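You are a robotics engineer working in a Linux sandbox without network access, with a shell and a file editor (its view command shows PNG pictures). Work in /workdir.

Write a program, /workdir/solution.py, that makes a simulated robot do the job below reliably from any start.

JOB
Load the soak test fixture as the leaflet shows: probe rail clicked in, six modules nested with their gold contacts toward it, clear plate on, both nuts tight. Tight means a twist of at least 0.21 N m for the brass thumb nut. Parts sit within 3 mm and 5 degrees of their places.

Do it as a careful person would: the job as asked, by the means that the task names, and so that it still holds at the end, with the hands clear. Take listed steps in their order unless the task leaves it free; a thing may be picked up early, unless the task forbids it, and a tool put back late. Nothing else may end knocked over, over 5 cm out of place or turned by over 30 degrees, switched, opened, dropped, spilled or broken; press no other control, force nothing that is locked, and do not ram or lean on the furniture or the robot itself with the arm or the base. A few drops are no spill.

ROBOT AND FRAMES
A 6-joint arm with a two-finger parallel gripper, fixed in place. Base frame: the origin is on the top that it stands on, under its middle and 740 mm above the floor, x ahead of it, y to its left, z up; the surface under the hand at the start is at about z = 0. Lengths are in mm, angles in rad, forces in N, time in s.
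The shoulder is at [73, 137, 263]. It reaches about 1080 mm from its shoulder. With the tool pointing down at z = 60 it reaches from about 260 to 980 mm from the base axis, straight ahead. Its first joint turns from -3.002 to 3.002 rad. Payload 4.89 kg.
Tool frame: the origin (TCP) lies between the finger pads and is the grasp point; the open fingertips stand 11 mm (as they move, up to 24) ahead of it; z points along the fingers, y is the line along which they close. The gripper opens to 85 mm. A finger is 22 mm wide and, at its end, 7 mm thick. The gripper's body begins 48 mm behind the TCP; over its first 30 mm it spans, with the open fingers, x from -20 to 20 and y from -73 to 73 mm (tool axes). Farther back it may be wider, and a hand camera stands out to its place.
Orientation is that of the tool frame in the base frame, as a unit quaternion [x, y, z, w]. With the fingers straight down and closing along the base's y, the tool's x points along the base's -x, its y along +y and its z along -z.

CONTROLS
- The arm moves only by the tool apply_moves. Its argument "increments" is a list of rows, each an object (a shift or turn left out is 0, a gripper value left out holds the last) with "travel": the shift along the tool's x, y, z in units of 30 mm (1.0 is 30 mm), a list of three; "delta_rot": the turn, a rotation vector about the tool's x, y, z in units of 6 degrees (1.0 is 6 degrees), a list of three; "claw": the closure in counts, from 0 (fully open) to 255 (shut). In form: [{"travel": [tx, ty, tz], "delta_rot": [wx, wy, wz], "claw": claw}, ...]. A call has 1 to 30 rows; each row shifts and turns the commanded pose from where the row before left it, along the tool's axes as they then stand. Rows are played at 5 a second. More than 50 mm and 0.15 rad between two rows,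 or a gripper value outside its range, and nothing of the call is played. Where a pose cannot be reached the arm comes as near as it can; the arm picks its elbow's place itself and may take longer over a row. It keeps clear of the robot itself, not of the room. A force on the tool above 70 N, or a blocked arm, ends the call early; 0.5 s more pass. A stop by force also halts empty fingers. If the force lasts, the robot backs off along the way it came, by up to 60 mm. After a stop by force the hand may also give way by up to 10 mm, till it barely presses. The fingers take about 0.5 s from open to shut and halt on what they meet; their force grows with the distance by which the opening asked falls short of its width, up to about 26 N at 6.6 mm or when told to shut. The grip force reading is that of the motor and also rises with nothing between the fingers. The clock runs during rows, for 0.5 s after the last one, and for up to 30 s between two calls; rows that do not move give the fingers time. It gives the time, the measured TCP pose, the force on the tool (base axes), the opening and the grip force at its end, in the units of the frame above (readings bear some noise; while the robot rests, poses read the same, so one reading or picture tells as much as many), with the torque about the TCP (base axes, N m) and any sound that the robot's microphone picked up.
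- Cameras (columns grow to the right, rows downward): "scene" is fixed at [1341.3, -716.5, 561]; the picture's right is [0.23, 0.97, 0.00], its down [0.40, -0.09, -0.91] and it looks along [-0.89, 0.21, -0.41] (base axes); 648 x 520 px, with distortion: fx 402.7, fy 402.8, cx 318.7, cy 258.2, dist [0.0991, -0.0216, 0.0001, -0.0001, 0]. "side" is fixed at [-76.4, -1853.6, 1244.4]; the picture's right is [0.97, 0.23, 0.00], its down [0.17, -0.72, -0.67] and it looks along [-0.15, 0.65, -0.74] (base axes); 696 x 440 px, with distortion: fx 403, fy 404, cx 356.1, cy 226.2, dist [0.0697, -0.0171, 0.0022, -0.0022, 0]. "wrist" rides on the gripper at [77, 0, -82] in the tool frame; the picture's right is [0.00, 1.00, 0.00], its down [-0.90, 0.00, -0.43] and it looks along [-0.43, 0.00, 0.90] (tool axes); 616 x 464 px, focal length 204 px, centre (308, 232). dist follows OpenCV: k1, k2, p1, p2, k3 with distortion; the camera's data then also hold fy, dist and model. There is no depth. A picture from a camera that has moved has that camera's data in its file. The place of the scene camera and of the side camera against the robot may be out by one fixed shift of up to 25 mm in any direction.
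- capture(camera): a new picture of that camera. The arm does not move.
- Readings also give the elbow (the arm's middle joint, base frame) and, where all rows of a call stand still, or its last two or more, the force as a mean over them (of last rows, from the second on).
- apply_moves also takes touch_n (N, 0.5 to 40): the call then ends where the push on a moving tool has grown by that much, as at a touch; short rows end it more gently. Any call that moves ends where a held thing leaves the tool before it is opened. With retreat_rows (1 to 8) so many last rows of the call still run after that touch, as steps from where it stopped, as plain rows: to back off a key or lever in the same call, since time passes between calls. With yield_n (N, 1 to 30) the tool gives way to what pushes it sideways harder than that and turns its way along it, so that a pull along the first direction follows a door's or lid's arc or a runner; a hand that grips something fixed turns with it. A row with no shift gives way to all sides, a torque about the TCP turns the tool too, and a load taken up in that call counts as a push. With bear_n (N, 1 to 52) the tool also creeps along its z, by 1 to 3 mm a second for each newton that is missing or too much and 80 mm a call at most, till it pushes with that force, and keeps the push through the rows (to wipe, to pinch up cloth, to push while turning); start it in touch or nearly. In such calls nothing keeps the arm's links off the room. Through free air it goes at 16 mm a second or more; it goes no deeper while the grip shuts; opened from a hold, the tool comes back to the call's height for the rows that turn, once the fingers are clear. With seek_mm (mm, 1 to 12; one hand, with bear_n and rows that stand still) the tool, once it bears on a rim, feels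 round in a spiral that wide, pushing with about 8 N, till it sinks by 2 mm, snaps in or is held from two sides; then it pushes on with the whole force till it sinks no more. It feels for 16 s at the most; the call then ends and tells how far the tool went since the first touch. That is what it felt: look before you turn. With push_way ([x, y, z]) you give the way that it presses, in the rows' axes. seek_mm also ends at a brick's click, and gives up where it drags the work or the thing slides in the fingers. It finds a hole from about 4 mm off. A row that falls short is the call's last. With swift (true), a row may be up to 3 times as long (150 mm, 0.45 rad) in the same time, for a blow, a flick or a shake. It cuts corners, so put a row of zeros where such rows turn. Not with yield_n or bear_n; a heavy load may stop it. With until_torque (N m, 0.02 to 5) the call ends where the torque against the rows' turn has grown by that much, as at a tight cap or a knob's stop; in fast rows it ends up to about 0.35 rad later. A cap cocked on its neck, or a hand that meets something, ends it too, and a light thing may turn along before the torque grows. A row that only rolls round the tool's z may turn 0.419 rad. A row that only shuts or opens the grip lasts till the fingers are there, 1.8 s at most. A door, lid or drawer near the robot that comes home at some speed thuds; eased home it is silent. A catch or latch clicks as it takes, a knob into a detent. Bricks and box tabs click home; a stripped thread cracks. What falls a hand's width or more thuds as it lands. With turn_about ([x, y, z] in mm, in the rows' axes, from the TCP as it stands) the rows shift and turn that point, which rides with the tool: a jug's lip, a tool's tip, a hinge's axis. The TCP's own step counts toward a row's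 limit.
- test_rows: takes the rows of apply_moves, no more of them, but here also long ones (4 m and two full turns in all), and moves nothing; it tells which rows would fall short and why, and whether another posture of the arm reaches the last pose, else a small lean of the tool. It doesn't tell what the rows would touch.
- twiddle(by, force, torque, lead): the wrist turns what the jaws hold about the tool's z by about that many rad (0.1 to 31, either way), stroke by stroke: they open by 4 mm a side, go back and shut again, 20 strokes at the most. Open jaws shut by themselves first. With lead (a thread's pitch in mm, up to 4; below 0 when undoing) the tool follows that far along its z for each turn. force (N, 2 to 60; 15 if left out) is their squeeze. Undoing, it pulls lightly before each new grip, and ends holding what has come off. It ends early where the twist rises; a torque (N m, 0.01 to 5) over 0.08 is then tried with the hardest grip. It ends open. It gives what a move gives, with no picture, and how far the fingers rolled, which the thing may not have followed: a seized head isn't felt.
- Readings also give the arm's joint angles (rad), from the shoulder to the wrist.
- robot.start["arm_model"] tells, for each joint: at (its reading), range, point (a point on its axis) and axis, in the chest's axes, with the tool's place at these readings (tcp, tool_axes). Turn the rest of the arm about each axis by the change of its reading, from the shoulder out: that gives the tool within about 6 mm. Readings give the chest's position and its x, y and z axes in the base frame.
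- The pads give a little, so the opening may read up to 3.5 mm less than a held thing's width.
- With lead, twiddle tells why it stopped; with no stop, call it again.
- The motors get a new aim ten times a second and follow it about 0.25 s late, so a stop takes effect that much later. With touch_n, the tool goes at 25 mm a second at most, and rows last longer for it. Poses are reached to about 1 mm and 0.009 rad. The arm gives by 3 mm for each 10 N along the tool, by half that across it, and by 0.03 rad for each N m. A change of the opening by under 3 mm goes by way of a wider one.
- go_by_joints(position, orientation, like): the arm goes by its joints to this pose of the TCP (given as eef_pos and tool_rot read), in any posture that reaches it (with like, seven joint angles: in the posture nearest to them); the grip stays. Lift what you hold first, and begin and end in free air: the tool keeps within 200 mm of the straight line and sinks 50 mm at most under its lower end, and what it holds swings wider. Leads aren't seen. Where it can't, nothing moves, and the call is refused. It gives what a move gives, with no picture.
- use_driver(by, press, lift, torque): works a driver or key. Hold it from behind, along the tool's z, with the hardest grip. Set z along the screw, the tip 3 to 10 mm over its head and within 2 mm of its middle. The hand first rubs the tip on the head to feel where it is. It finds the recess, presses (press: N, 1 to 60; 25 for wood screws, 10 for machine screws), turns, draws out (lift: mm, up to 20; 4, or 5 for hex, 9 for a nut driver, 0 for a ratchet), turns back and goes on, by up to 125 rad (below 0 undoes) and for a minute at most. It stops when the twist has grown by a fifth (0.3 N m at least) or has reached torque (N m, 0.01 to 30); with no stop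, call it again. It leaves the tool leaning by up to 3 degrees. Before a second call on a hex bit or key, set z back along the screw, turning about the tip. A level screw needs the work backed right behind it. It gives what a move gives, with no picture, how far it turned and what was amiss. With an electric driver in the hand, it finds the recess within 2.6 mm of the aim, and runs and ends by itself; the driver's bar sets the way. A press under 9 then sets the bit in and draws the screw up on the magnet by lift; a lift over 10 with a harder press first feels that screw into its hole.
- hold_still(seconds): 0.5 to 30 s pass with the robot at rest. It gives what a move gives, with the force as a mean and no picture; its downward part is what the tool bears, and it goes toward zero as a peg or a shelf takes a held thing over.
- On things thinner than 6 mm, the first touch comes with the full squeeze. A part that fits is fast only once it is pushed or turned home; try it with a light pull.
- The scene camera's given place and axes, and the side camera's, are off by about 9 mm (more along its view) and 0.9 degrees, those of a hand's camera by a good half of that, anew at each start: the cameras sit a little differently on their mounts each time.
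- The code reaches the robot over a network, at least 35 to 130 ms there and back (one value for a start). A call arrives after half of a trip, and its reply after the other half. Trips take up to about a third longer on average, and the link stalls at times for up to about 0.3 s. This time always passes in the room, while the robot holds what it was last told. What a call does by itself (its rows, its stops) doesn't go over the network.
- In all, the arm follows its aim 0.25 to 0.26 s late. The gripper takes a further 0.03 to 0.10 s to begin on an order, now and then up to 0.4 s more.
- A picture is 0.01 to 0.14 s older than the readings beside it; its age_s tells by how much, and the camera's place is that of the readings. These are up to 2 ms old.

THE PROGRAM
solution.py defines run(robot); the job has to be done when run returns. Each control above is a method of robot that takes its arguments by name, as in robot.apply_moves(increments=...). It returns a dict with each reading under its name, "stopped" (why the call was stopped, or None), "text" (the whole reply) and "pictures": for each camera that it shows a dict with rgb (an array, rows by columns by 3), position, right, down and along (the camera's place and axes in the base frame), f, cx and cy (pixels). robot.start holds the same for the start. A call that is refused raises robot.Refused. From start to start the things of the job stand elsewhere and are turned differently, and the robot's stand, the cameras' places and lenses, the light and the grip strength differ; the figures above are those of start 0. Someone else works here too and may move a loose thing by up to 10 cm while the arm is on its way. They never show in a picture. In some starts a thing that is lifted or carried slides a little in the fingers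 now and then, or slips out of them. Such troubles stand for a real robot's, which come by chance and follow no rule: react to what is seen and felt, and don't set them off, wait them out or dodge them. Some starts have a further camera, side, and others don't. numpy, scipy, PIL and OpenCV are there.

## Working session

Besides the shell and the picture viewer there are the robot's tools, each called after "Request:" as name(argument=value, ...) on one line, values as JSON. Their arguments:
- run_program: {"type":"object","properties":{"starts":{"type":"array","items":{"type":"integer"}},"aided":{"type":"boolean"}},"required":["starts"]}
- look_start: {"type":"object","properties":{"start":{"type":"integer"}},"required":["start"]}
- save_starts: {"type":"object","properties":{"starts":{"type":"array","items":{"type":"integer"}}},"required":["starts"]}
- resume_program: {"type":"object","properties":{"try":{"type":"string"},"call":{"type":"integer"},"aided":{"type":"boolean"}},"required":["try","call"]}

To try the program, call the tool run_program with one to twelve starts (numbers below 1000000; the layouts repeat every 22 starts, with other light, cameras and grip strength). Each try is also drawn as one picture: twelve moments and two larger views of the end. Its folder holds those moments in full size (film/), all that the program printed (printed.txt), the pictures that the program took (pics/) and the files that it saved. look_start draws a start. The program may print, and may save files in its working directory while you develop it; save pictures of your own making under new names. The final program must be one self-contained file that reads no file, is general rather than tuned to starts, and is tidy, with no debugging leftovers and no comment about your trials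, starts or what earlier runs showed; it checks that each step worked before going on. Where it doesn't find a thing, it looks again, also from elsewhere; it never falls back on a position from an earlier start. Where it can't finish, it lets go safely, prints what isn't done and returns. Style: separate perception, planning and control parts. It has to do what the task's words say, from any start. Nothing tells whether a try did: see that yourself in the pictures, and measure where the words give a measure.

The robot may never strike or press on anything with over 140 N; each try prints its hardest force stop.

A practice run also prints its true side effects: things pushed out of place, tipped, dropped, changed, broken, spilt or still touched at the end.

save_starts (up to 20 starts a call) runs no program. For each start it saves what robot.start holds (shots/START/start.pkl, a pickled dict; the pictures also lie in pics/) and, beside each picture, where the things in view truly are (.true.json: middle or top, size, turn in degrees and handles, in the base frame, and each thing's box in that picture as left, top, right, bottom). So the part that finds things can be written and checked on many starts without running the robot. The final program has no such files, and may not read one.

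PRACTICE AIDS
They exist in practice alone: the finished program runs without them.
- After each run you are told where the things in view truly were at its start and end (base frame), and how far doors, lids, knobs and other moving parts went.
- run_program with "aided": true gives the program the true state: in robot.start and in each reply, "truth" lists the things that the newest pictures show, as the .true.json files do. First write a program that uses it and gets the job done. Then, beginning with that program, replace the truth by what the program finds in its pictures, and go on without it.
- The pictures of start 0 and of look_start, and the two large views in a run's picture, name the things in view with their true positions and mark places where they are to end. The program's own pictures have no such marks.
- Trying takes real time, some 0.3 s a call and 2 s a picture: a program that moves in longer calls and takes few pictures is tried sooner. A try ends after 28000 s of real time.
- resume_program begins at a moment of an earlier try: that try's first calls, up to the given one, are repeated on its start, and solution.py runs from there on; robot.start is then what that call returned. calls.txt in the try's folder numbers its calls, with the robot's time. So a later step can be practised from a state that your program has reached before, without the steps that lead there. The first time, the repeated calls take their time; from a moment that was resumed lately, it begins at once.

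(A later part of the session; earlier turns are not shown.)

```bash
cd /workdir; cat src/d_find.py src/k_kin.py
```

```text
# =====================================================================================
# Perception: finding the things
# =====================================================================================

class Chart:
    """The colour classes of several pictures, laid on one level rectangle."""

    def __init__(self, views, frame, half_sizes, cell, height):
        x, y = np.meshgrid(*(np.arange(-half, half + cell / 2, cell) for half in half_sizes))
        self.points = transform(frame, np.dstack([x, y, 0 * x])) * [1, 1, 0] + UP * height
        self.cell, self.yaw = cell, yaw_of(frame)
        self.maps, total = dict.fromkeys(views[0].maps, 0), 0
        for view in views:
            in_camera = transform(inverse(view.camera), self.points).astype(np.float32)
            weight = (300 * float(view.camera[2, 3] - height) / np.sum(in_camera ** 2, axis=2)) ** 2
            at = view.pixels(in_camera).astype(np.float32)
            weight *= cv2.remap(view.clear, at, None, cv2.INTER_LINEAR) * (in_camera[..., 2] > 10)
            total = total + weight
            for name, image in view.maps.items():
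                self.maps[name] = self.maps[name] + weight * cv2.remap(image, at, None, cv2.INTER_LINEAR)
        self.maps = {name: image / (total + 1e-9) for name, image in self.maps.items()}
        self.seen = (total > 0.01).astype(np.float32)

    def mean_under(self, image, kernel):
        """The mean of what was seen of a map under a kernel, and whether enough of it was seen."""
        margin = len(kernel) // 2
        share, total = slide(np.pad([self.seen, image * self.seen], [(0, 0), (margin, margin), (margin, margin)]),
                             kernel / kernel.sum())
        return total / np.maximum(share, 1e-3), share > 0.55

    def kernel_axes(self, radius, yaw):
        steps = np.arange(-int(radius / self.cell), int(radius / self.cell) + 1) * self.cell
        x, y = np.meshgrid(steps, steps)
        turn = yaw - self.yaw
        return x * np.cos(turn) + y * np.sin(turn), y * np.cos(turn) - x * np.sin(turn)

    def standing_out(self, inner_map, inner, ring_map, ring):
        inside, inside_seen = self.mean_under(inner_map, inner)
        around, around_seen = self.mean_under(ring_map, ring)
        return (inside - around) * (inside_seen & around_seen)

    def peaks(self, scores, yaws, apart, count):
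        """The poses with the highest scores, from one map of scores for each yaw."""
        score, best, found = np.max(scores, axis=0), np.argmax(scores, axis=0), []
        while score.max() > 0.15 and len(found) < count:
            spot = np.unravel_index(np.argmax(score), score.shape)
            found.append(pose(self.points[spot] * [1, 1, 0], yaws[best[spot]]))
            score = score * (np.linalg.norm(self.points - self.points[spot], axis=2) > apart)
        return found

    def rectangles(self, inner_map, ring_map, length, width, count, allowed=1.0):
        """The poses of the rectangles that stand out best from a ring round them."""
        yaws, scores = np.arange(0, np.pi, min(0.15, 3.5 * self.cell / length)), []
        for yaw in yaws:
            x, y = self.kernel_axes(np.hypot(length, width) / 2 + 32, yaw)
            outside = np.maximum(np.abs(x) - length / 2, np.abs(y) - width / 2)
            scores.append(self.standing_out(inner_map, outside < 0, ring_map, (outside > 3) & (outside < 22)) * allowed)
        return self.peaks(scores, yaws, length / 2, count)

    def spots(self, image, radius, ring, count, allowed):
        """The poses of the round patches that stand out best."""
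        distance = np.hypot(*self.kernel_axes(ring + 8, 0))
        score = self.standing_out(image, distance < radius, image, (distance > ring) & (distance < ring + 8))
        return self.peaks([smooth(score, 3 / self.cell) * allowed], [0.0], 2.2 * radius, count)

    def covered(self, frame, corners, margin):
        """Where the chart lies within a margin of the upright box round these corners of a thing."""
        level = pose(frame[:3, 3], yaw_of(frame))
        local, outline = transform(inverse(level), self.points), transform(inverse(level) @ frame, corners)
        return np.all(((local > outline.min(0) - margin) & (local < outline.max(0) + margin))[..., :2], axis=2)


def nearest_views(views, points, count, share=0.9):
    """The views that show these points from nearest."""
    showing = [view for view in views if view.shows(points) > share]
    return sorted(showing, key=lambda view: np.linalg.norm(view.camera[:3, 3] - points.mean(0)))[:count]


def find_fixture(views, mount):
    """The fixture's pose, without regard to its label's side, or None. Refines the camera's mount."""
    chart = Chart(views, pose((400, 0, 0)), (800, 800), 6, DECK_Z)
    for rough in chart.rectangles(chart.maps["plain"], 1 - chart.maps["bench"], 280, 156, 3):
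        fixture = calibrate(fit_pose(SHAPES["fixture"], rough, views, reaches=(8, 6, 4, 3)), views, mount, (6, 4, 3, 2))
        if edge_support(SHAPES["fixture"], fixture, views) > 0.52:
            return fixture
        mount.frame = CAMERA_ON_TOOL
    return None


def find_bench(views, fixture):
    """The bench top's least and greatest x and y in the fixture's frame."""
    chart = Chart(views, fixture, (1000, 1000), 6, 0)
    blue = cv2.morphologyEx(((chart.maps["bench"] > 0.5) * chart.seen).astype(np.uint8), cv2.MORPH_OPEN, np.ones((5, 5)))
    labels, _ = ndimage.label(blue | chart.covered(fixture, SHAPES["fixture"].hull, 50))
    top = labels == labels[labels.shape[0] // 2, labels.shape[1] // 2]
    return np.percentile(transform(inverse(fixture), chart.points[top])[:, :2], [0.2, 99.8], axis=0)


def find_leaflet(views, fixture):
    """The pose of the leaflet's stand, or None. Its foot is a long white edge that faces the fixture."""
    chart = Chart(views, fixture, (650, 650), 6, 0)
    toward = fixture[:3, 3] - chart.points
    yaws, scores = yaw_of(fixture) + np.arange(-np.pi, np.pi, 0.07), []
    for yaw in yaws:
        x, y = chart.kernel_axes(LEAFLET_WIDTH / 2 + 50, yaw)
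        beyond = np.abs(x) - LEAFLET_WIDTH / 2
        face = (beyond < 0) & (y < 0) & (y > -40)
        ring = (beyond < 40) & (y < 20) & (y > -40) & ~((beyond < 4) & (y < 4))
        facing = toward @ heading(yaw + np.pi / 2) > 0.6 * np.linalg.norm(toward, axis=2)
        scores.append(chart.standing_out(chart.maps["white"], face, 1 - chart.maps["bench"], ring) * facing)
    for rough in chart.peaks(scores, yaws, 0, 1):
        return fit_pose(SHAPES["leaflet"], rough, views, reaches=(10, 8, 5, 3))
    return None


def find_tray(views, fixture, bench):
    """The pink tray's pose, or None."""
    chart = Chart(views, fixture @ pose((*bench.mean(0), 0)), np.ptp(bench, axis=0) / 2, 6, 8)
    for rough in chart.rectangles(chart.maps["tray"], chart.maps["tray"], 220, 160, 1):
        return fit_pose(SHAPES["tray"], rough, nearest_views(views, transform(rough, SHAPES["tray"].hull), 4, 0.4) or views)
    return None


def rough_parts(kind, chart, allowed, count):
    """Rough poses of what looks like a part of this kind, best first."""
    maps = chart.maps
    if kind == "rail":
        return chart.rectangles(maps["white"], maps["white"], 198, 24, count, allowed)
    if kind == "plate":
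        return chart.rectangles(maps["red"], maps["red"], 78, 16, count, allowed)
    if kind == "nut":
        return chart.spots(maps["gold"], 12, 20, count, allowed)
    return chart.spots(np.maximum(maps["plain"] - 3 * maps["gold"], 0), 13, 28, count, allowed)


def match_score(kind, frame, views):
    """How well a part at this pose fits the pictures; above 1 it is taken to be there."""
    if kind == "module":
        return best_shift(SHAPES[kind], frame, views, 1)[0] / 0.58
    return edge_support(SHAPES[kind], frame, views) / {"rail": 0.6, "plate": 0.35, "nut": 0.45}[kind]


def best_fit(kind, frames, views, spreads=RESTING, reaches=FROM_AFAR):
    """Score and pose of the best of the fits that begin at these poses."""
    fits = [fit_pose(SHAPES[kind], frame, views, spreads, reaches) for frame in frames]
    return max(((match_score(kind, frame, views), frame) for frame in fits), key=lambda entry: entry[0])


def identify(kind, rough, views):
    """Score and exact pose of a part of this kind near a rough pose."""
    if kind != "module":
        return best_fit(kind, [rough], views)
    guesses = [best_shift(SHAPES[kind], rough @ pose(yaw=yaw), views[:2], 12) for yaw in np.arange(18) * np.pi / 9]
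    guesses.sort(key=lambda guess: -guess[0])
    return best_fit(kind, [frame for _, frame in guesses[:2]], views, reaches=(3, 2, 1.5))


def held_pose(kind, expected, view):
    """The pose, in the tool's frame, of a part that may have slid or swung between the pads."""
    shape, down = SHAPES[kind], -view.tool[2, :3] * [1, 0, 1]
    view.tool = np.eye(4)
    spreads = (0.7, 0, 1.5, 0, 0.03, 0)

    def fit(drop, swing):
        frame = fit_pose(shape, nudged(expected, np.r_[drop * down, 0, swing, 0], PAD_CENTRE), [view], spreads,
                         (4, 2.5, 1.5, 1.5), PAD_CENTRE)
        return edge_support(shape, frame, [view]) - 0.003 * drop - 0.3 * abs(swing), frame

    score, frame = fit(0, 0)
    if score < 0.65:
        swings = np.arange(-4, 5) * (0.05 if kind in ("rail", "plate") else 0.1)
        best_score, best = max((fit(drop, swing) for drop in (0, 3, 6, 9) for swing in swings), key=lambda entry: entry[0])
        frame = best if best_score > score + 0.12 else frame
    return frame


def placing_error(kind, frame, goal):
    """How far a part is from a goal pose, in mm and in rad."""
    middle, error = SHAPES[kind].middle, inverse(goal) @ frame
    turn = tilt_of(error) if kind == "nut" else np.linalg.norm(rotation_vector(error))
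    return np.linalg.norm(transform(error, middle) - middle), turn


def has_moved(part, view):
    """Whether a picture shows that a part is no longer where it was measured."""
    if view.shows(part.hull) < 0.4:
        return False
    frame = fit_pose(SHAPES[part.kind], part.frame, [view], reaches=FROM_NEAR)
    shift, turn = placing_error(part.kind, frame, part.frame)
    return edge_support(SHAPES[part.kind], frame, [view]) < 0.25 or shift > 2.5 or turn > 0.07


def is_in_place(part, views):
    """Whether pictures show a part at its pose in the fixture."""
    frame = fit_pose(SHAPES[part.kind], part.frame, views, (20, 20, 4, 0.05, 0.05, 0.3), FROM_NEAR)
    shift, turn = placing_error(part.kind, frame, part.frame)
    return edge_support(SHAPES[part.kind], frame, views) > 0.4 and shift < 3.5 and turn < 0.08


class Part:
    def __init__(self, kind, frame):
        self.kind, self.frame, self.failed_grasps = kind, frame, []

    @property
    def place(self):
        return transform(self.frame, SHAPES[self.kind].middle)

    @property
    def hull(self):
        return transform(self.frame, SHAPES[self.kind].hull)

    def seen_best_in(self, views):
        return nearest_views(views, self.hull, 3, 0.99 if self.kind in ("module", "nut") else 0.45)


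class Scene:
    """What is known of the workplace. The fixture's frame has the leaflet and the wall at -y."""

    COUNTS = {"plate": 1, "rail": 1, "nut": 2, "module": 6}

    def __init__(self, fixture, views):
        self.leaflet = find_leaflet(views, fixture)
        turned = self.leaflet is not None and transform(inverse(fixture), self.leaflet[:3, 3])[1] > 0
        self.fixture = fixture @ pose(yaw=np.pi * turned)
        self.bench = find_bench(views, self.fixture)
        self.tray, self.loose, self.fitted = None, [], []

    def screens(self):
        """The corners of the tall things that may hide a part from the camera."""
        return ROBOT_STAND + ([] if self.leaflet is None else [transform(self.leaflet, SHAPES["leaflet"].hull)])

    def on_bench(self, points, margin):
        local = transform(inverse(self.fixture), points)[..., :2]
        return bool(np.all((local > self.bench[0] + margin) & (local < self.bench[1] - margin)))

    def on_floor(self, frame):
        """The frame at the height of what a part there lies on."""
        in_tray = self.tray is not None and np.all(np.abs(transform(inverse(self.tray), frame[:3, 3])[:2]) < (106, 76))
        return shifted(frame, UP * (TRAY_FLOOR * in_tray - frame[2, 3]))

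    def of_kind(self, kind):
        return [part for part in self.loose if part.kind == kind]

    def wanted(self, kind):
        return self.COUNTS[kind] - sum(part.kind == kind for part in self.fitted)

    @contextlib.contextmanager
    def without(self, part):
        loose, self.loose = self.loose, [other for other in self.loose if other is not part]
        try:
            yield
        finally:
            self.loose = loose

    def recheck(self, part, views):
        """Refits a loose part to the views that show it, and forgets it if it is no longer there."""
        near = part.seen_best_in(views)
        if not near:
            return
        score, frame = best_fit(part.kind, [self.on_floor(part.frame)], near, reaches=(4, 2.5, 1.5, 1.5))
        if score < 1.3:
            score, frame = max((score, frame), identify(part.kind, frame, near), key=lambda entry: entry[0])
        if score > 1:
            part.frame = frame
        else:
            self.loose.remove(part)

    def search(self, views, centre=None, reach=None):
        """Adds the parts not yet known that these views show, on the whole bench or round a place."""
        if centre is None:
            chart = Chart(views, self.fixture @ pose((*self.bench.mean(0), 0)), np.ptp(self.bench, axis=0) / 2, 4, 20)
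        else:
            chart = Chart(views, pose(centre), (reach, reach), 3, 20)
        on_bench = chart.covered(self.fixture, box_corners(*self.bench.T, [0]), -12)
        for kind in filter(self.wanted, self.COUNTS):
            allowed = on_bench & ~chart.covered(self.fixture, SHAPES["fixture"].hull, 5)
            for part in self.loose:
                allowed &= ~chart.covered(part.frame, SHAPES[part.kind].hull, 5)
            for rough in rough_parts(kind, chart, allowed, max(self.wanted(kind) - len(self.of_kind(kind)), 0) + 2):
                part = Part(kind, self.on_floor(rough))
                near = part.seen_best_in(views)
                score, part.frame = identify(kind, part.frame, near) if near else (0, rough)
                if score > 1 and all(flat_distance(part.place, other.place) > 20 for other in self.loose):
                    self.loose.append(part)

    def update(self, views, centre, reach):
        """Brings what is known of the parts round a place up to date."""
        for part in [part for part in self.loose if flat_distance(part.place, centre) < reach]:
            self.recheck(part, views)
        self.search(views, centre, reach + 60)


# =====================================================================================
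# Planning: the arm's reach
# =====================================================================================

def tool_yaw(tool):
    return yaw_of(tool[:3, :3] @ FINGERS_DOWN)


def tool_lean(tool):
    """The tool's tilt as a rotation vector in its own yawed frame."""
    return rotation_vector(rotation(-UP * tool_yaw(tool)) @ tool[:3, :3] @ FINGERS_DOWN)


class Kinematics:
    """The arm's joints as screw axes, taken from the robot's own arm model."""

    MARGINS = np.array([0.1, 0.1, 0.16, 0.1, 0.1, 0.07])

    def __init__(self, start):
        model = start["arm_model"]
        chest = pose(start["chest position"], axes=nearest_rotation(np.transpose(start["chest axes"])))
        self.used = [i for i, axis in enumerate(model["axis"]) if np.linalg.norm(axis) > 0.5]
        self.home = np.array(model["at"])[self.used]
        self.limits = np.array(model["range"])[self.used]
        self.points = transform(chest, model["point"])[self.used]
        axes = np.array(model["axis"])[self.used] @ chest[:3, :3].T
        self.axes = axes / np.linalg.norm(axes, axis=1, keepdims=True)
        self.tool = chest @ pose(model["tcp"], axes=nearest_rotation(np.transpose(model["tool_axes"])))

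    def forward(self, joints):
        """The tool's pose, and a point on and the direction of each joint's axis."""
        motion, points, axes = np.eye(4), np.zeros((6, 3)), np.zeros((6, 3))
        for i in range(6):
            points[i] = motion[:3, :3] @ self.points[i] + motion[:3, 3]
            axes[i] = motion[:3, :3] @ self.axes[i]
            step = np.eye(4)
            step[:3, :3] = rotation(axes[i] * (joints[i] - self.home[i]))
            step[:3, 3] = points[i] - step[:3, :3] @ points[i]
            motion = step @ motion
        return motion @ self.tool, points, axes

    def solve(self, target, seed):
        """The joint angles near the seed that give this pose, or None."""
        joints = np.array(seed, float)
        for _ in range(25):
            tool, points, axes = self.forward(joints)
            error = np.r_[target[:3, 3] - tool[:3, 3], 300 * rotation_vector(target[:3, :3] @ tool[:3, :3].T)]
            if np.linalg.norm(error) < 0.5:
                return joints
            jacobian = np.r_[np.cross(axes, tool[:3, 3] - points).T, 300 * axes.T]
            step = np.linalg.solve(jacobian.T @ jacobian + 25 * np.eye(6), jacobian.T @ error)
            joints += step * min(1.0, 0.4 / np.abs(step).max())
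        return None

    def azimuth(self, place):
        return np.arctan2(place[1] - self.points[0, 1], place[0] - self.points[0, 0])

    def radius(self, place):
        return flat_distance(place, self.points[0])

    def joints_for(self, target):
        """Joint angles for this pose in the arm's starting posture, whatever their limits, or None."""
        swing = wrap(self.azimuth(target[:3, 3]) - self.azimuth(self.tool[:3, 3]))
        seed = self.home.copy()
        seed[0] += swing
        seed[5] += wrap(swing - tool_yaw(target) + tool_yaw(self.tool))
        joints = self.solve(target, seed)
        return None if joints is None else np.r_[joints[:5], wrap(joints[5])]

    def within_limits(self, joints, share=1.0):
        """Whether the joints keep this share of their margins from the ends of their ranges."""
        if joints is None:
            return False
        return bool(np.all(np.minimum(joints - self.limits[:, 0], self.limits[:, 1] - joints) > share * self.MARGINS))

    def glide(self, start, end, step, turn):
        """Poses from start (left out) to end, turning the way round that the wrist's range allows."""
        shift, yaw, lean = end[:3, 3] - start[:3, 3], tool_yaw(start), tool_lean(start)
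        yaw_change, lean_change = wrap(tool_yaw(end) - yaw), tool_lean(end) - lean
        before, after = self.joints_for(start), self.joints_for(end)
        if before is not None and after is not None:
            by_joints = after[0] - before[0] - (after[5] - before[5])
            yaw_change += 2 * np.pi * round((by_joints - yaw_change) / (2 * np.pi))
        angle = np.hypot(yaw_change, np.linalg.norm(lean_change))
        count = int(max(1, np.ceil(np.linalg.norm(shift) / step), np.ceil(angle / turn)))
        return [pose(start[:3, 3] + s * shift, yaw + s * yaw_change, rotation(lean + s * lean_change) @ FINGERS_DOWN)
                for s in np.arange(1, count + 1) / count]
```

```bash
cd /workdir; cat src/l_plan.py src/p_arm.py
```

```text
# =====================================================================================
# Planning: obstacles, routes, viewpoints and grasps
# =====================================================================================

FAR = 40.0
TRANSIT_MARGIN, TRANSIT_HEIGHT = 14.0, 70.0


class Obstacles:
    """Convex solids, each bounded by planes in 26 directions of its own frame."""

    DIRECTIONS = np.array([way / np.linalg.norm(way) for way in box_corners(*[(-1, 0, 1)] * 3) if way.any()])

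    def __init__(self, solids):
        self.normals = np.array([self.DIRECTIONS @ frame[:3, :3].T for frame, _, _ in solids], np.float32)
        self.offsets = np.array([(transform(frame, corners) @ normals.T).max(axis=0) + padding
                                 for (frame, corners, padding), normals in zip(solids, self.normals)], np.float32)

    def clearance(self, balls):
        """The least distance, up to FAR, between the solids and balls given as rows of x, y, z and radius."""
        low, high = (balls[:, :3] - balls[:, 3:]).min(axis=0), (balls[:, :3] + balls[:, 3:]).max(axis=0)
        gaps = self.normals @ ((low + high) / 2) - np.abs(self.normals) @ ((high - low) / 2) - self.offsets
        near = gaps.max(axis=1) < FAR
        distances = self.normals[near] @ balls[:, :3].T.astype(np.float32) - self.offsets[near, :, None]
        return float(np.min(distances.max(axis=1) - balls[:, 3], initial=FAR))


def room_obstacles(scene, gripped=None, floor=0.0):
    """All that is known to stand in the room, but for the body of a part that is being gripped."""
    def boxes(kind, frame, padding=0.0, first=0):
        return [(frame, box_corners(*box), padding) for box in BOXES[kind][first:]]

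    endless, wall = (-3000, 3000), scene.bench[0, 1]
    solids = boxes("robot", np.eye(4), 3.0) + boxes("fixture", scene.fixture)
    solids += [(np.eye(4), box_corners(endless, endless, (floor - 50, floor)), 0.0),
               (scene.fixture, box_corners(endless, (wall - 500, wall), endless), 12.0)]
    if scene.leaflet is not None:
        face = pose(axes=rotation([np.arctan2(LEAFLET_DEPTH, LEAFLET_HEIGHT), 0, 0]))
        solids.append((scene.leaflet @ face, transform(inverse(face), SHAPES["leaflet"].hull), 10.0))
    if scene.tray is not None:
        solids += boxes("tray", scene.tray)
    for part in scene.loose + scene.fitted:
        solids += boxes(part.kind, part.frame, first=int(part is gripped))
    return Obstacles(solids)


def hand_balls(opening):
    """The gripper, the camera and the wrist as balls in the tool's frame."""
    half, tip = opening / 2, fingertip_reach(opening)
    pad = box_corners(np.linspace(-FINGER_HALF_WIDTH, FINGER_HALF_WIDTH, 6), (half, half + 7), tip - np.arange(4) * 7)
    finger = np.r_[np.c_[pad, np.zeros(len(pad))], [(0, half + 9, tip - 26, 8), (0, half + 15, tip - 42, 13),
                                                    (0, half / 2 + 32, tip - 62, 17), (0, half / 4 + 43, -63, 20)]]
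    return np.r_[finger, finger * [1, -1, 1, 1],
                 [(0, 0, -68, 24), (0, 0, -105, 42), (0, 0, -150, 42), (0, 0, -195, 44), (0, 0, -242, 58),
                  (77, 0, -86, 28), (45, 0, -100, 22)]]


def part_balls(kind, frame):
    """Points all over a part at this pose."""
    points = np.concatenate([box_corners(*(np.linspace(low, high, int((high - low) / 12) + 2) for low, high in box))
                             for box in BOXES[kind]])
    return np.c_[transform(frame, points), np.zeros(len(points))]


class Router:
    """Finds ways among the obstacles for the arm, with the hand and its load given as balls."""

    def __init__(self, kinematics, obstacles, *bodies):
        self.kinematics, self.obstacles, self.bodies = kinematics, obstacles, bodies

    def lowest(self, tool):
        return min(np.min(transform(tool, body[:, :3])[:, 2] - body[:, 3]) for body in self.bodies)

    def clearance(self, tool, joints=None, share=1.0):
        """The clearance at a pose; far below zero where the arm cannot take it."""
        joints = self.kinematics.joints_for(tool) if joints is None else joints
        if not self.kinematics.within_limits(joints, share):
            return -np.inf
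        _, points, axes = self.kinematics.forward(joints)
        arm = np.r_[np.linspace(points[2], points[3], 7), [points[3] + 45 * axes[3], points[4]]]
        groups = [np.c_[transform(tool, body[:, :3]), body[:, 3]] for body in self.bodies]
        return min(self.obstacles.clearance(balls) for balls in groups + [np.c_[arm, np.full(len(arm), 56)]])

    def is_free(self, waypoints, margin, step):
        joints = self.kinematics.joints_for(waypoints[0])
        for start, end in zip(waypoints, waypoints[1:]):
            for tool in self.kinematics.glide(start, end, step, step / 200):
                joints = None if joints is None else self.kinematics.solve(tool, joints)
                if joints is None or self.clearance(tool, joints, 0.4) < margin:
                    return False
        return True

    def above(self, tool):
        """The nearest pose straight above this one that is in free air, or None."""
        least = max(0.0, TRANSIT_HEIGHT - self.lowest(tool))
        raised = (shifted(tool, UP * rise) for rise in least + np.arange(0, 100, 12))
        return next((top for top in raised if self.clearance(top, share=0.4) > TRANSIT_MARGIN + 2), None)

    def way_out(self, start, backward=False):
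        """Waypoints from a tight spot into free air, the first being the spot itself, or None."""
        margin = min(2.0, self.clearance(shifted(start, UP * 3), share=0.2) - 0.7)
        ways = [[]]
        if backward and tilt_of(start[:3, :3] @ FINGERS_DOWN) > 0.1:
            ways.insert(0, [-65 * start[:3, 2]])
        ways += [[UP * 13, UP * 13 + distance * heading(tool_yaw(start) + angle)]
                 for distance in (30, 60, 110, 170) for angle in np.arange(12) * np.pi / 6]
        for offsets in ways:
            waypoints = [start] + [shifted(start, offset) for offset in offsets]
            top = self.above(waypoints[-1])
            if top is not None and self.is_free((waypoints + [top])[:2], margin, 6) \
                    and self.is_free(waypoints[1:] + [top], 4.0, 8):
                return waypoints + [top]
        return None

    def transit(self, start, goal, open_place):
        """Waypoints between two poses in free air, as low as may be, or None. Detours lean toward an open place."""
        margin = min(TRANSIT_MARGIN, self.clearance(start, share=0.2) - 1, self.clearance(goal, share=0.2) - 1)
        return next((way + [goal] for way in self.detours(start, goal, open_place)
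                     if all(self.clearance(tool) > margin for tool in way)
                     and self.is_free([start] + way + [goal], margin, 14)), None)

    def detours(self, start, goal, open_place):
        """Lists of waypoints to try between two poses, from plain to roundabout."""
        def over(rise):
            return [shifted(end, UP * (max(start[2, 3], goal[2, 3]) + rise - end[2, 3])) for end in (start, goal)]

        def aside(share, spread):
            place = start[:3, 3] + share * (goal[:3, 3] - start[:3, 3])
            place = place + (open_place - place) * [1, 1, 0] * chance.random() * spread / 200
            place = place + np.r_[chance.normal(0, spread / 2, 2), chance.random() * spread]
            turned = np.clip(share + chance.normal(0, 0.5), 0, 1)
            return pose(place, axes=between[round(turned * (len(between) - 1))][:3, :3])

        yield from ([], over(0), over(25), over(60))
        between, chance = [start] + self.kinematics.glide(start, goal, 50, 0.1), np.random.default_rng(0)
        for spread in np.linspace(40, 240, 250):
            yield [aside(share, spread) for share in np.sort(chance.random(chance.integers(1, 4)))]
        yield from (over(120), over(200), over(280))

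    def viewpoints(self, start, place, distance):
        """Poses in free air from which the hand camera looks at a place, the handiest first."""
        options = []
        for cost, slant, pitch in ((0, 0.28, 0), (0.6, 0, 0), (1, 0.5, 0), (1.5, -0.3, 0), (3, -0.6, -0.45)):
            for turn in np.arange(-5, 7) * np.pi / 6:
                yaw = tool_yaw(start) + turn
                tool = tool_pose((0, 0, 0), yaw, pitch)
                ray = np.sin(slant) * heading(yaw) - np.cos(slant) * UP
                tool[:3, 3] = place - ray * distance - (tool @ CAMERA_ON_TOOL)[:3, 3]
                options.append((cost + 0.2 * abs(turn), tool))
        for _, tool in sorted(options, key=lambda option: option[0]):
            if self.clearance(tool) > TRANSIT_MARGIN + 2 and self.lowest(tool) > TRANSIT_HEIGHT:
                yield tool


class Grasp:
    """A way to take a part: the tool's pose in the part's frame before and after the fingers close.

    The two differ where the fingers come in rolled and turn the part square to their pads."""

    def __init__(self, kind, tip, yaw, pitch, cost, fits=True, roll=0.0, width=None):
        self.width = width or GRIP_WIDTHS[kind]
        square = tool_pose(tip + UP * FINGER_HALF_WIDTH * abs(np.sin(pitch)), yaw, pitch)
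        self.holding = shifted(square, -square[:3, 2] * fingertip_reach(self.width))
        self.taking = nudged(self.holding, np.r_[0, 0, 4 * abs(roll), roll * heading(yaw)], square[:3, 3])
        self.cost, self.fits = cost + 1.5 * abs(pitch) + 10 * abs(roll), fits and roll == 0
        self.spare = 28 * abs(roll)

    def held(self, tool, frame):
        """A part's pose in the tool's frame once the fingers have closed on it and centred it."""
        planned = inverse(self.holding)
        found = inverse(tool @ inverse(self.taking) @ self.holding) @ frame
        error = found @ self.holding
        slide_in_pads = (transform(error, PAD_CENTRE) - PAD_CENTRE) * [1, 0, 1]
        return nudged(planned, np.r_[slide_in_pads, rotation_vector(error) * [0, 1, 0]], PAD_CENTRE)


def list_grasps(kind):
    """The grasps of a part. Those that don't fit it into the fixture serve to move it to a better place."""
    pitches = np.radians([0, 15, -15, 30, -30, 45, -45, 60, -60])
    if kind == "module":
        holds = [((0, 7.5, 11.5), yaw, 0, True, None) for yaw in (np.pi / 2, -np.pi / 2)]
        holds += [((0, 0, 4), yaw, 2, False, 39.5) for yaw in (0, np.pi)]
    elif kind == "rail":
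        holds = [((x, 0, 12), yaw, 0, abs(x) < 50, None) for x in (-30, 30, -82, 82) for yaw in (0, np.pi)]
    elif kind == "plate":
        holds = [((x, 0, 17), yaw, abs(x) / 15, True, None) for x in (0, -18, 18) for yaw in (0, np.pi)]
    else:
        holds = [((0, 0, 3), yaw, 0, True, None) for yaw in np.arange(12) * np.pi / 6]
    return sorted((Grasp(kind, np.array(tip, float), yaw, pitch, cost + 4 * (not fits),
                         fits and (kind != "nut" or pitch == 0), roll, width)
                   for tip, yaw, cost, fits, width in holds for pitch in pitches
                   for roll in ((0, 0.22, -0.22, 0.45, -0.45) if kind in ("rail", "module") else (0,))),
                  key=lambda grasp: grasp.cost)


GRASPS = {kind: list_grasps(kind) for kind in GRIP_WIDTHS}

# How far above its place a part is clear of the fixture, and how far above it first meets a pin, wall or stud.
HOVER_HEIGHTS = {"module": 36.0, "rail": 26.0, "plate": 36.0, "nut": 18.0}
ENTRY_HEIGHTS = {"module": 11.0, "rail": 13.0, "plate": 19.0, "nut": 3.0}
RELEASE_GAP = 13.0


class Transfer:
    """A planned move of a part to a goal: its place in the fixture or, failing that, a better spot on the bench."""

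    def __init__(self, part, grasp, opening, goal, final):
        self.part, self.grasp, self.opening, self.goal, self.final = part, grasp, opening, goal, final


class Planner:
    def __init__(self, kinematics, scene):
        self.kinematics, self.scene = kinematics, scene

    def router(self, opening, kind=None, held=None):
        """A router for the hand, with a part of this kind at `held` in the tool's frame if it carries one."""
        load = [] if kind is None else [part_balls(kind, held)]
        return Router(self.kinematics, room_obstacles(self.scene), hand_balls(opening), *load)

    def possible_picks(self, part, fitting):
        """Grasps that are in reach and clear, each with the opening to come in with, best first."""
        around, beside, picks = room_obstacles(self.scene), room_obstacles(self.scene, part), []
        for grasp in GRASPS[part.kind]:
            if len(picks) >= 12:
                break
            tool = part.frame @ grasp.taking
            usable = (grasp.fits or not fitting) and part.failed_grasps.count(grasp) < 2
            joints = self.kinematics.joints_for(tool) if usable else None
            if joints is None or Router(self.kinematics, beside, hand_balls(grasp.width)).clearance(tool, joints) < 1.5:
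                continue
            openings = grasp.width + grasp.spare + np.array([20, 14, 10, 7])
            room = [min(Router(self.kinematics, around, hand_balls(opening)).clearance(tool, joints), 2.4)
                    for opening in openings]
            if max(room) >= 1.5:
                narrower = int(np.argmax(room))
                cost = grasp.cost + 0.4 * narrower + 0.02 * abs(joints[5]) + 0.6 * part.failed_grasps.count(grasp)
                picks.append((cost, grasp, openings[narrower]))
        return [(grasp, opening) for _, grasp, opening in sorted(picks, key=lambda pick: pick[0])]

    def lifted(self, part, grasp, opening):
        """The pose in free air to which a part can be lifted with this grasp, or None."""
        tool = part.frame @ grasp.taking
        if self.router(opening).way_out(tool, backward=True) is None:
            return None
        with self.scene.without(part):
            way = self.router(grasp.width, part.kind, inverse(grasp.holding)).way_out(tool)
        return way and way[-1]

    def first_goal(self, part, held, width, start, goals):
        """The first goal to which a part at `held` in the tool's frame can be carried and where it can be let go."""
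        with self.scene.without(part):
            hands, loaded = [self.router(width + gap) for gap in (0, RELEASE_GAP)], self.router(width, part.kind, held)
        for goal in goals:
            tool = goal @ inverse(held)
            if all(hand.clearance(tool) > 0.5 for hand in hands):
                way = loaded.way_out(shifted(tool, UP * HOVER_HEIGHTS[part.kind]))
                if way and loaded.transit(start, way[-1], self.scene.fixture[:3, 3]):
                    return goal
        return None

    def free_spots(self, part, frames):
        """These poses of a part, shifted to bare and handy spots on the bench, the nearest first."""
        scene = self.scene
        grid = transform(scene.fixture, box_corners(*(np.arange(low + 90, high - 90, 40) for low, high in scene.bench.T), [0]))
        with scene.without(part):
            obstacles = room_obstacles(scene, floor=-FAR)
        for spot in sorted(grid, key=lambda spot: flat_distance(spot, part.place)):
            if 400 < self.kinematics.radius(spot) < 780:
                for frame in frames:
                    goal = shifted(frame, (spot - transform(frame, SHAPES[part.kind].middle)) * [1, 1, 0])
                    balls = part_balls(part.kind, goal)
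                    if scene.on_bench(balls[:, :3], 40) and obstacles.clearance(balls) > 28:
                        yield goal

    def fitting(self, part, goals):
        """A transfer of a part straight to one of these poses in the fixture, or None."""
        goals = sorted(goals, key=lambda goal: abs(wrap(yaw_of(goal) - yaw_of(part.frame))))
        for grasp, opening in self.possible_picks(part, True):
            start = self.lifted(part, grasp, opening)
            goal = None if start is None else self.first_goal(part, inverse(grasp.holding), grasp.width, start, goals)
            if goal is not None:
                return Transfer(part, grasp, opening, goal, True)
        return None

    def parking(self, part, held, width, start):
        """An upright pose on the bench at which a part held like this can be left, or None."""
        frames = [pose(yaw=yaw_of(part.frame) + turn) for turn in np.pi / 4 * np.array([1, -1, 0, 2, -2, 3, -3, 4])]
        return self.first_goal(part, held, width, start, itertools.islice(self.free_spots(part, frames), 60))

    def relocation(self, part):
        """A transfer of a part to a spot where it is easier to take, or None."""
        for grasp, opening in self.possible_picks(part, False):
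            start = self.lifted(part, grasp, opening)
            goal = None if start is None else self.parking(part, inverse(grasp.holding), grasp.width, start)
            if goal is not None:
                return Transfer(part, grasp, opening, goal, False)
        return None


# =====================================================================================
# Control: the arm and the gripper
# =====================================================================================

FULLY_OPEN = 85.0
ARM_GIVE = np.array([0.15, 0.15, 0.27])
NUT_PITCH, NUT_TORQUE = 1.25, 0.3


class Setback(Exception):
    """A step went wrong in a way that a fresh look may mend."""


class Slipped(Setback):
    """The part has left the fingers."""


class Arm:
    def __init__(self, robot):
        self.robot, self.kinematics = robot, Kinematics(robot.start)
        self.held_width, self.heard = None, ""
        self.read(robot.start)

    def read(self, reply):
        self.tool = pose(reply["eef_pos"], axes=quaternion_matrix(reply["tool_rot"]))
        self.wrist_roll, self.opening = reply["joint angles"][-1], reply["opening"]
        self.force = np.array(reply.get("mean force") or reply["ft_force"])
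        self.stopped = reply.get("stopped") or ""
        self.heard += str(reply.get("heard") or "")
        if self.held_width is not None and ("left the tool" in self.stopped or self.opening < self.held_width - 6):
            self.held_width = None
            raise Slipped("the part slipped out of the fingers")

    def picture(self):
        return self.robot.capture(camera="wrist")["pictures"]["wrist"]

    def rows(self, waypoints, step, turn):
        """The rows that lead through these poses, with a halt at each."""
        rows = []
        for start, end in zip([self.tool] + waypoints, waypoints):
            poses = self.kinematics.glide(start, end, step, turn)
            steps = [inverse(before) @ after for before, after in zip([start] + poses, poses)]
            rows += [{"travel": (step[:3, 3] / 30).tolist(), "delta_rot": (rotation_vector(step) / np.radians(6)).tolist()}
                     for step in steps] + [{}]
        return rows

    def play(self, rows, **options):
        """Plays rows; tells whether they all ran to their end."""
        for first in range(0, len(rows), 30):
            reply = self.robot.apply_moves(increments=rows[first:first + 30], **options)
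            self.read(reply)
            if self.stopped or "out of reach" in reply["text"]:
                return False
        return True

    def can_follow(self, waypoints):
        """Asks the robot whether it can keep to these poses without meeting itself."""
        tries = ([row for row in self.rows(waypoints, step, step / 250) if row] for step in (60, 120, 240, 480))
        rows = next((rows for rows in tries if len(rows) <= 30), None)
        try:
            return rows is not None and "every row is in reach" in self.robot.test_rows(increments=rows)["text"]
        except self.robot.Refused:
            return False

    def follow(self, waypoints):
        """Moves briskly through free air."""
        step, turn = (45, 0.13) if self.held_width is None else (30, 0.1)
        if not self.play(self.rows(waypoints, step, turn)):
            raise Setback("the arm was stopped on its way")

    def creep(self, waypoints, force=8, step=5):
        """Moves slowly near things; tells whether it got there without a touch."""
        return self.play(self.rows(waypoints, step, step / 100), touch_n=force)

    def push(self, offset, force, step=1.5):
        """Shifts slowly; tells whether a touch ended the shift."""
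        return not self.creep([shifted(self.tool, offset)], force, step)

    def settle(self, target, tolerance, span=20.0):
        """Takes out the last of the pose's error, as it shows at `span` from the TCP."""
        for _ in range(8):
            shift, turn = target[:3, 3] - self.tool[:3, 3], rotation_vector(target[:3, :3] @ self.tool[:3, :3].T)
            if max(np.hypot(*shift[:2]), span * abs(turn[2]), abs(shift[2]) / 2, span * np.hypot(*turn[:2]) / 2) < tolerance:
                return
            self.play(self.rows([nudged(self.tool, 0.7 * np.r_[shift, turn], self.tool[:3, 3])], 5, 0.05))

    def feel_in(self, force):
        """Feels round for the pins or walls of a place below, and pushes the part home."""
        self.play([{}] * 3, bear_n=force, seek_mm=4, push_way=(-self.tool[2, :3]).tolist())
        self.relax()

    def relax(self):
        """Gives way till the tool no longer presses on anything."""
        for _ in range(3):
            self.play([{}] * 2)
            force = np.r_[self.force[:2], max(self.force[2], 0)]
            if np.linalg.norm(force) < 4:
                return
            self.play(self.rows([shifted(self.tool, force * ARM_GIVE)], 3, 0.05))

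    def open(self, width):
        self.held_width = None
        self.play([{"claw": int(np.clip(round((FULLY_OPEN - width) * 255 / 85.5), 0, 255))}])

    def grip(self, width):
        """Shuts the fingers; tells whether they hold something of about this width."""
        self.play([{"claw": 255}])
        self.held_width = width if -3.5 < self.opening - width < 2.6 else None
        return self.held_width is not None

    def screw_down(self, angle, lead):
        """Turns a nut, stroke by stroke; tells whether the twist rose to NUT_TORQUE. Ends with the fingers open."""
        self.held_width = None
        self.read(self.robot.twiddle(by=angle, lead=lead, torque=NUT_TORQUE))
        return "rose to the torque" in self.stopped

    def unwind(self):
        """Rolls the wrist away from the end of its range."""
        excess = abs(self.wrist_roll) - 2.7
        if excess > 0:
            self.follow([self.tool @ pose(yaw=-np.sign(self.wrist_roll) * excess)])
```

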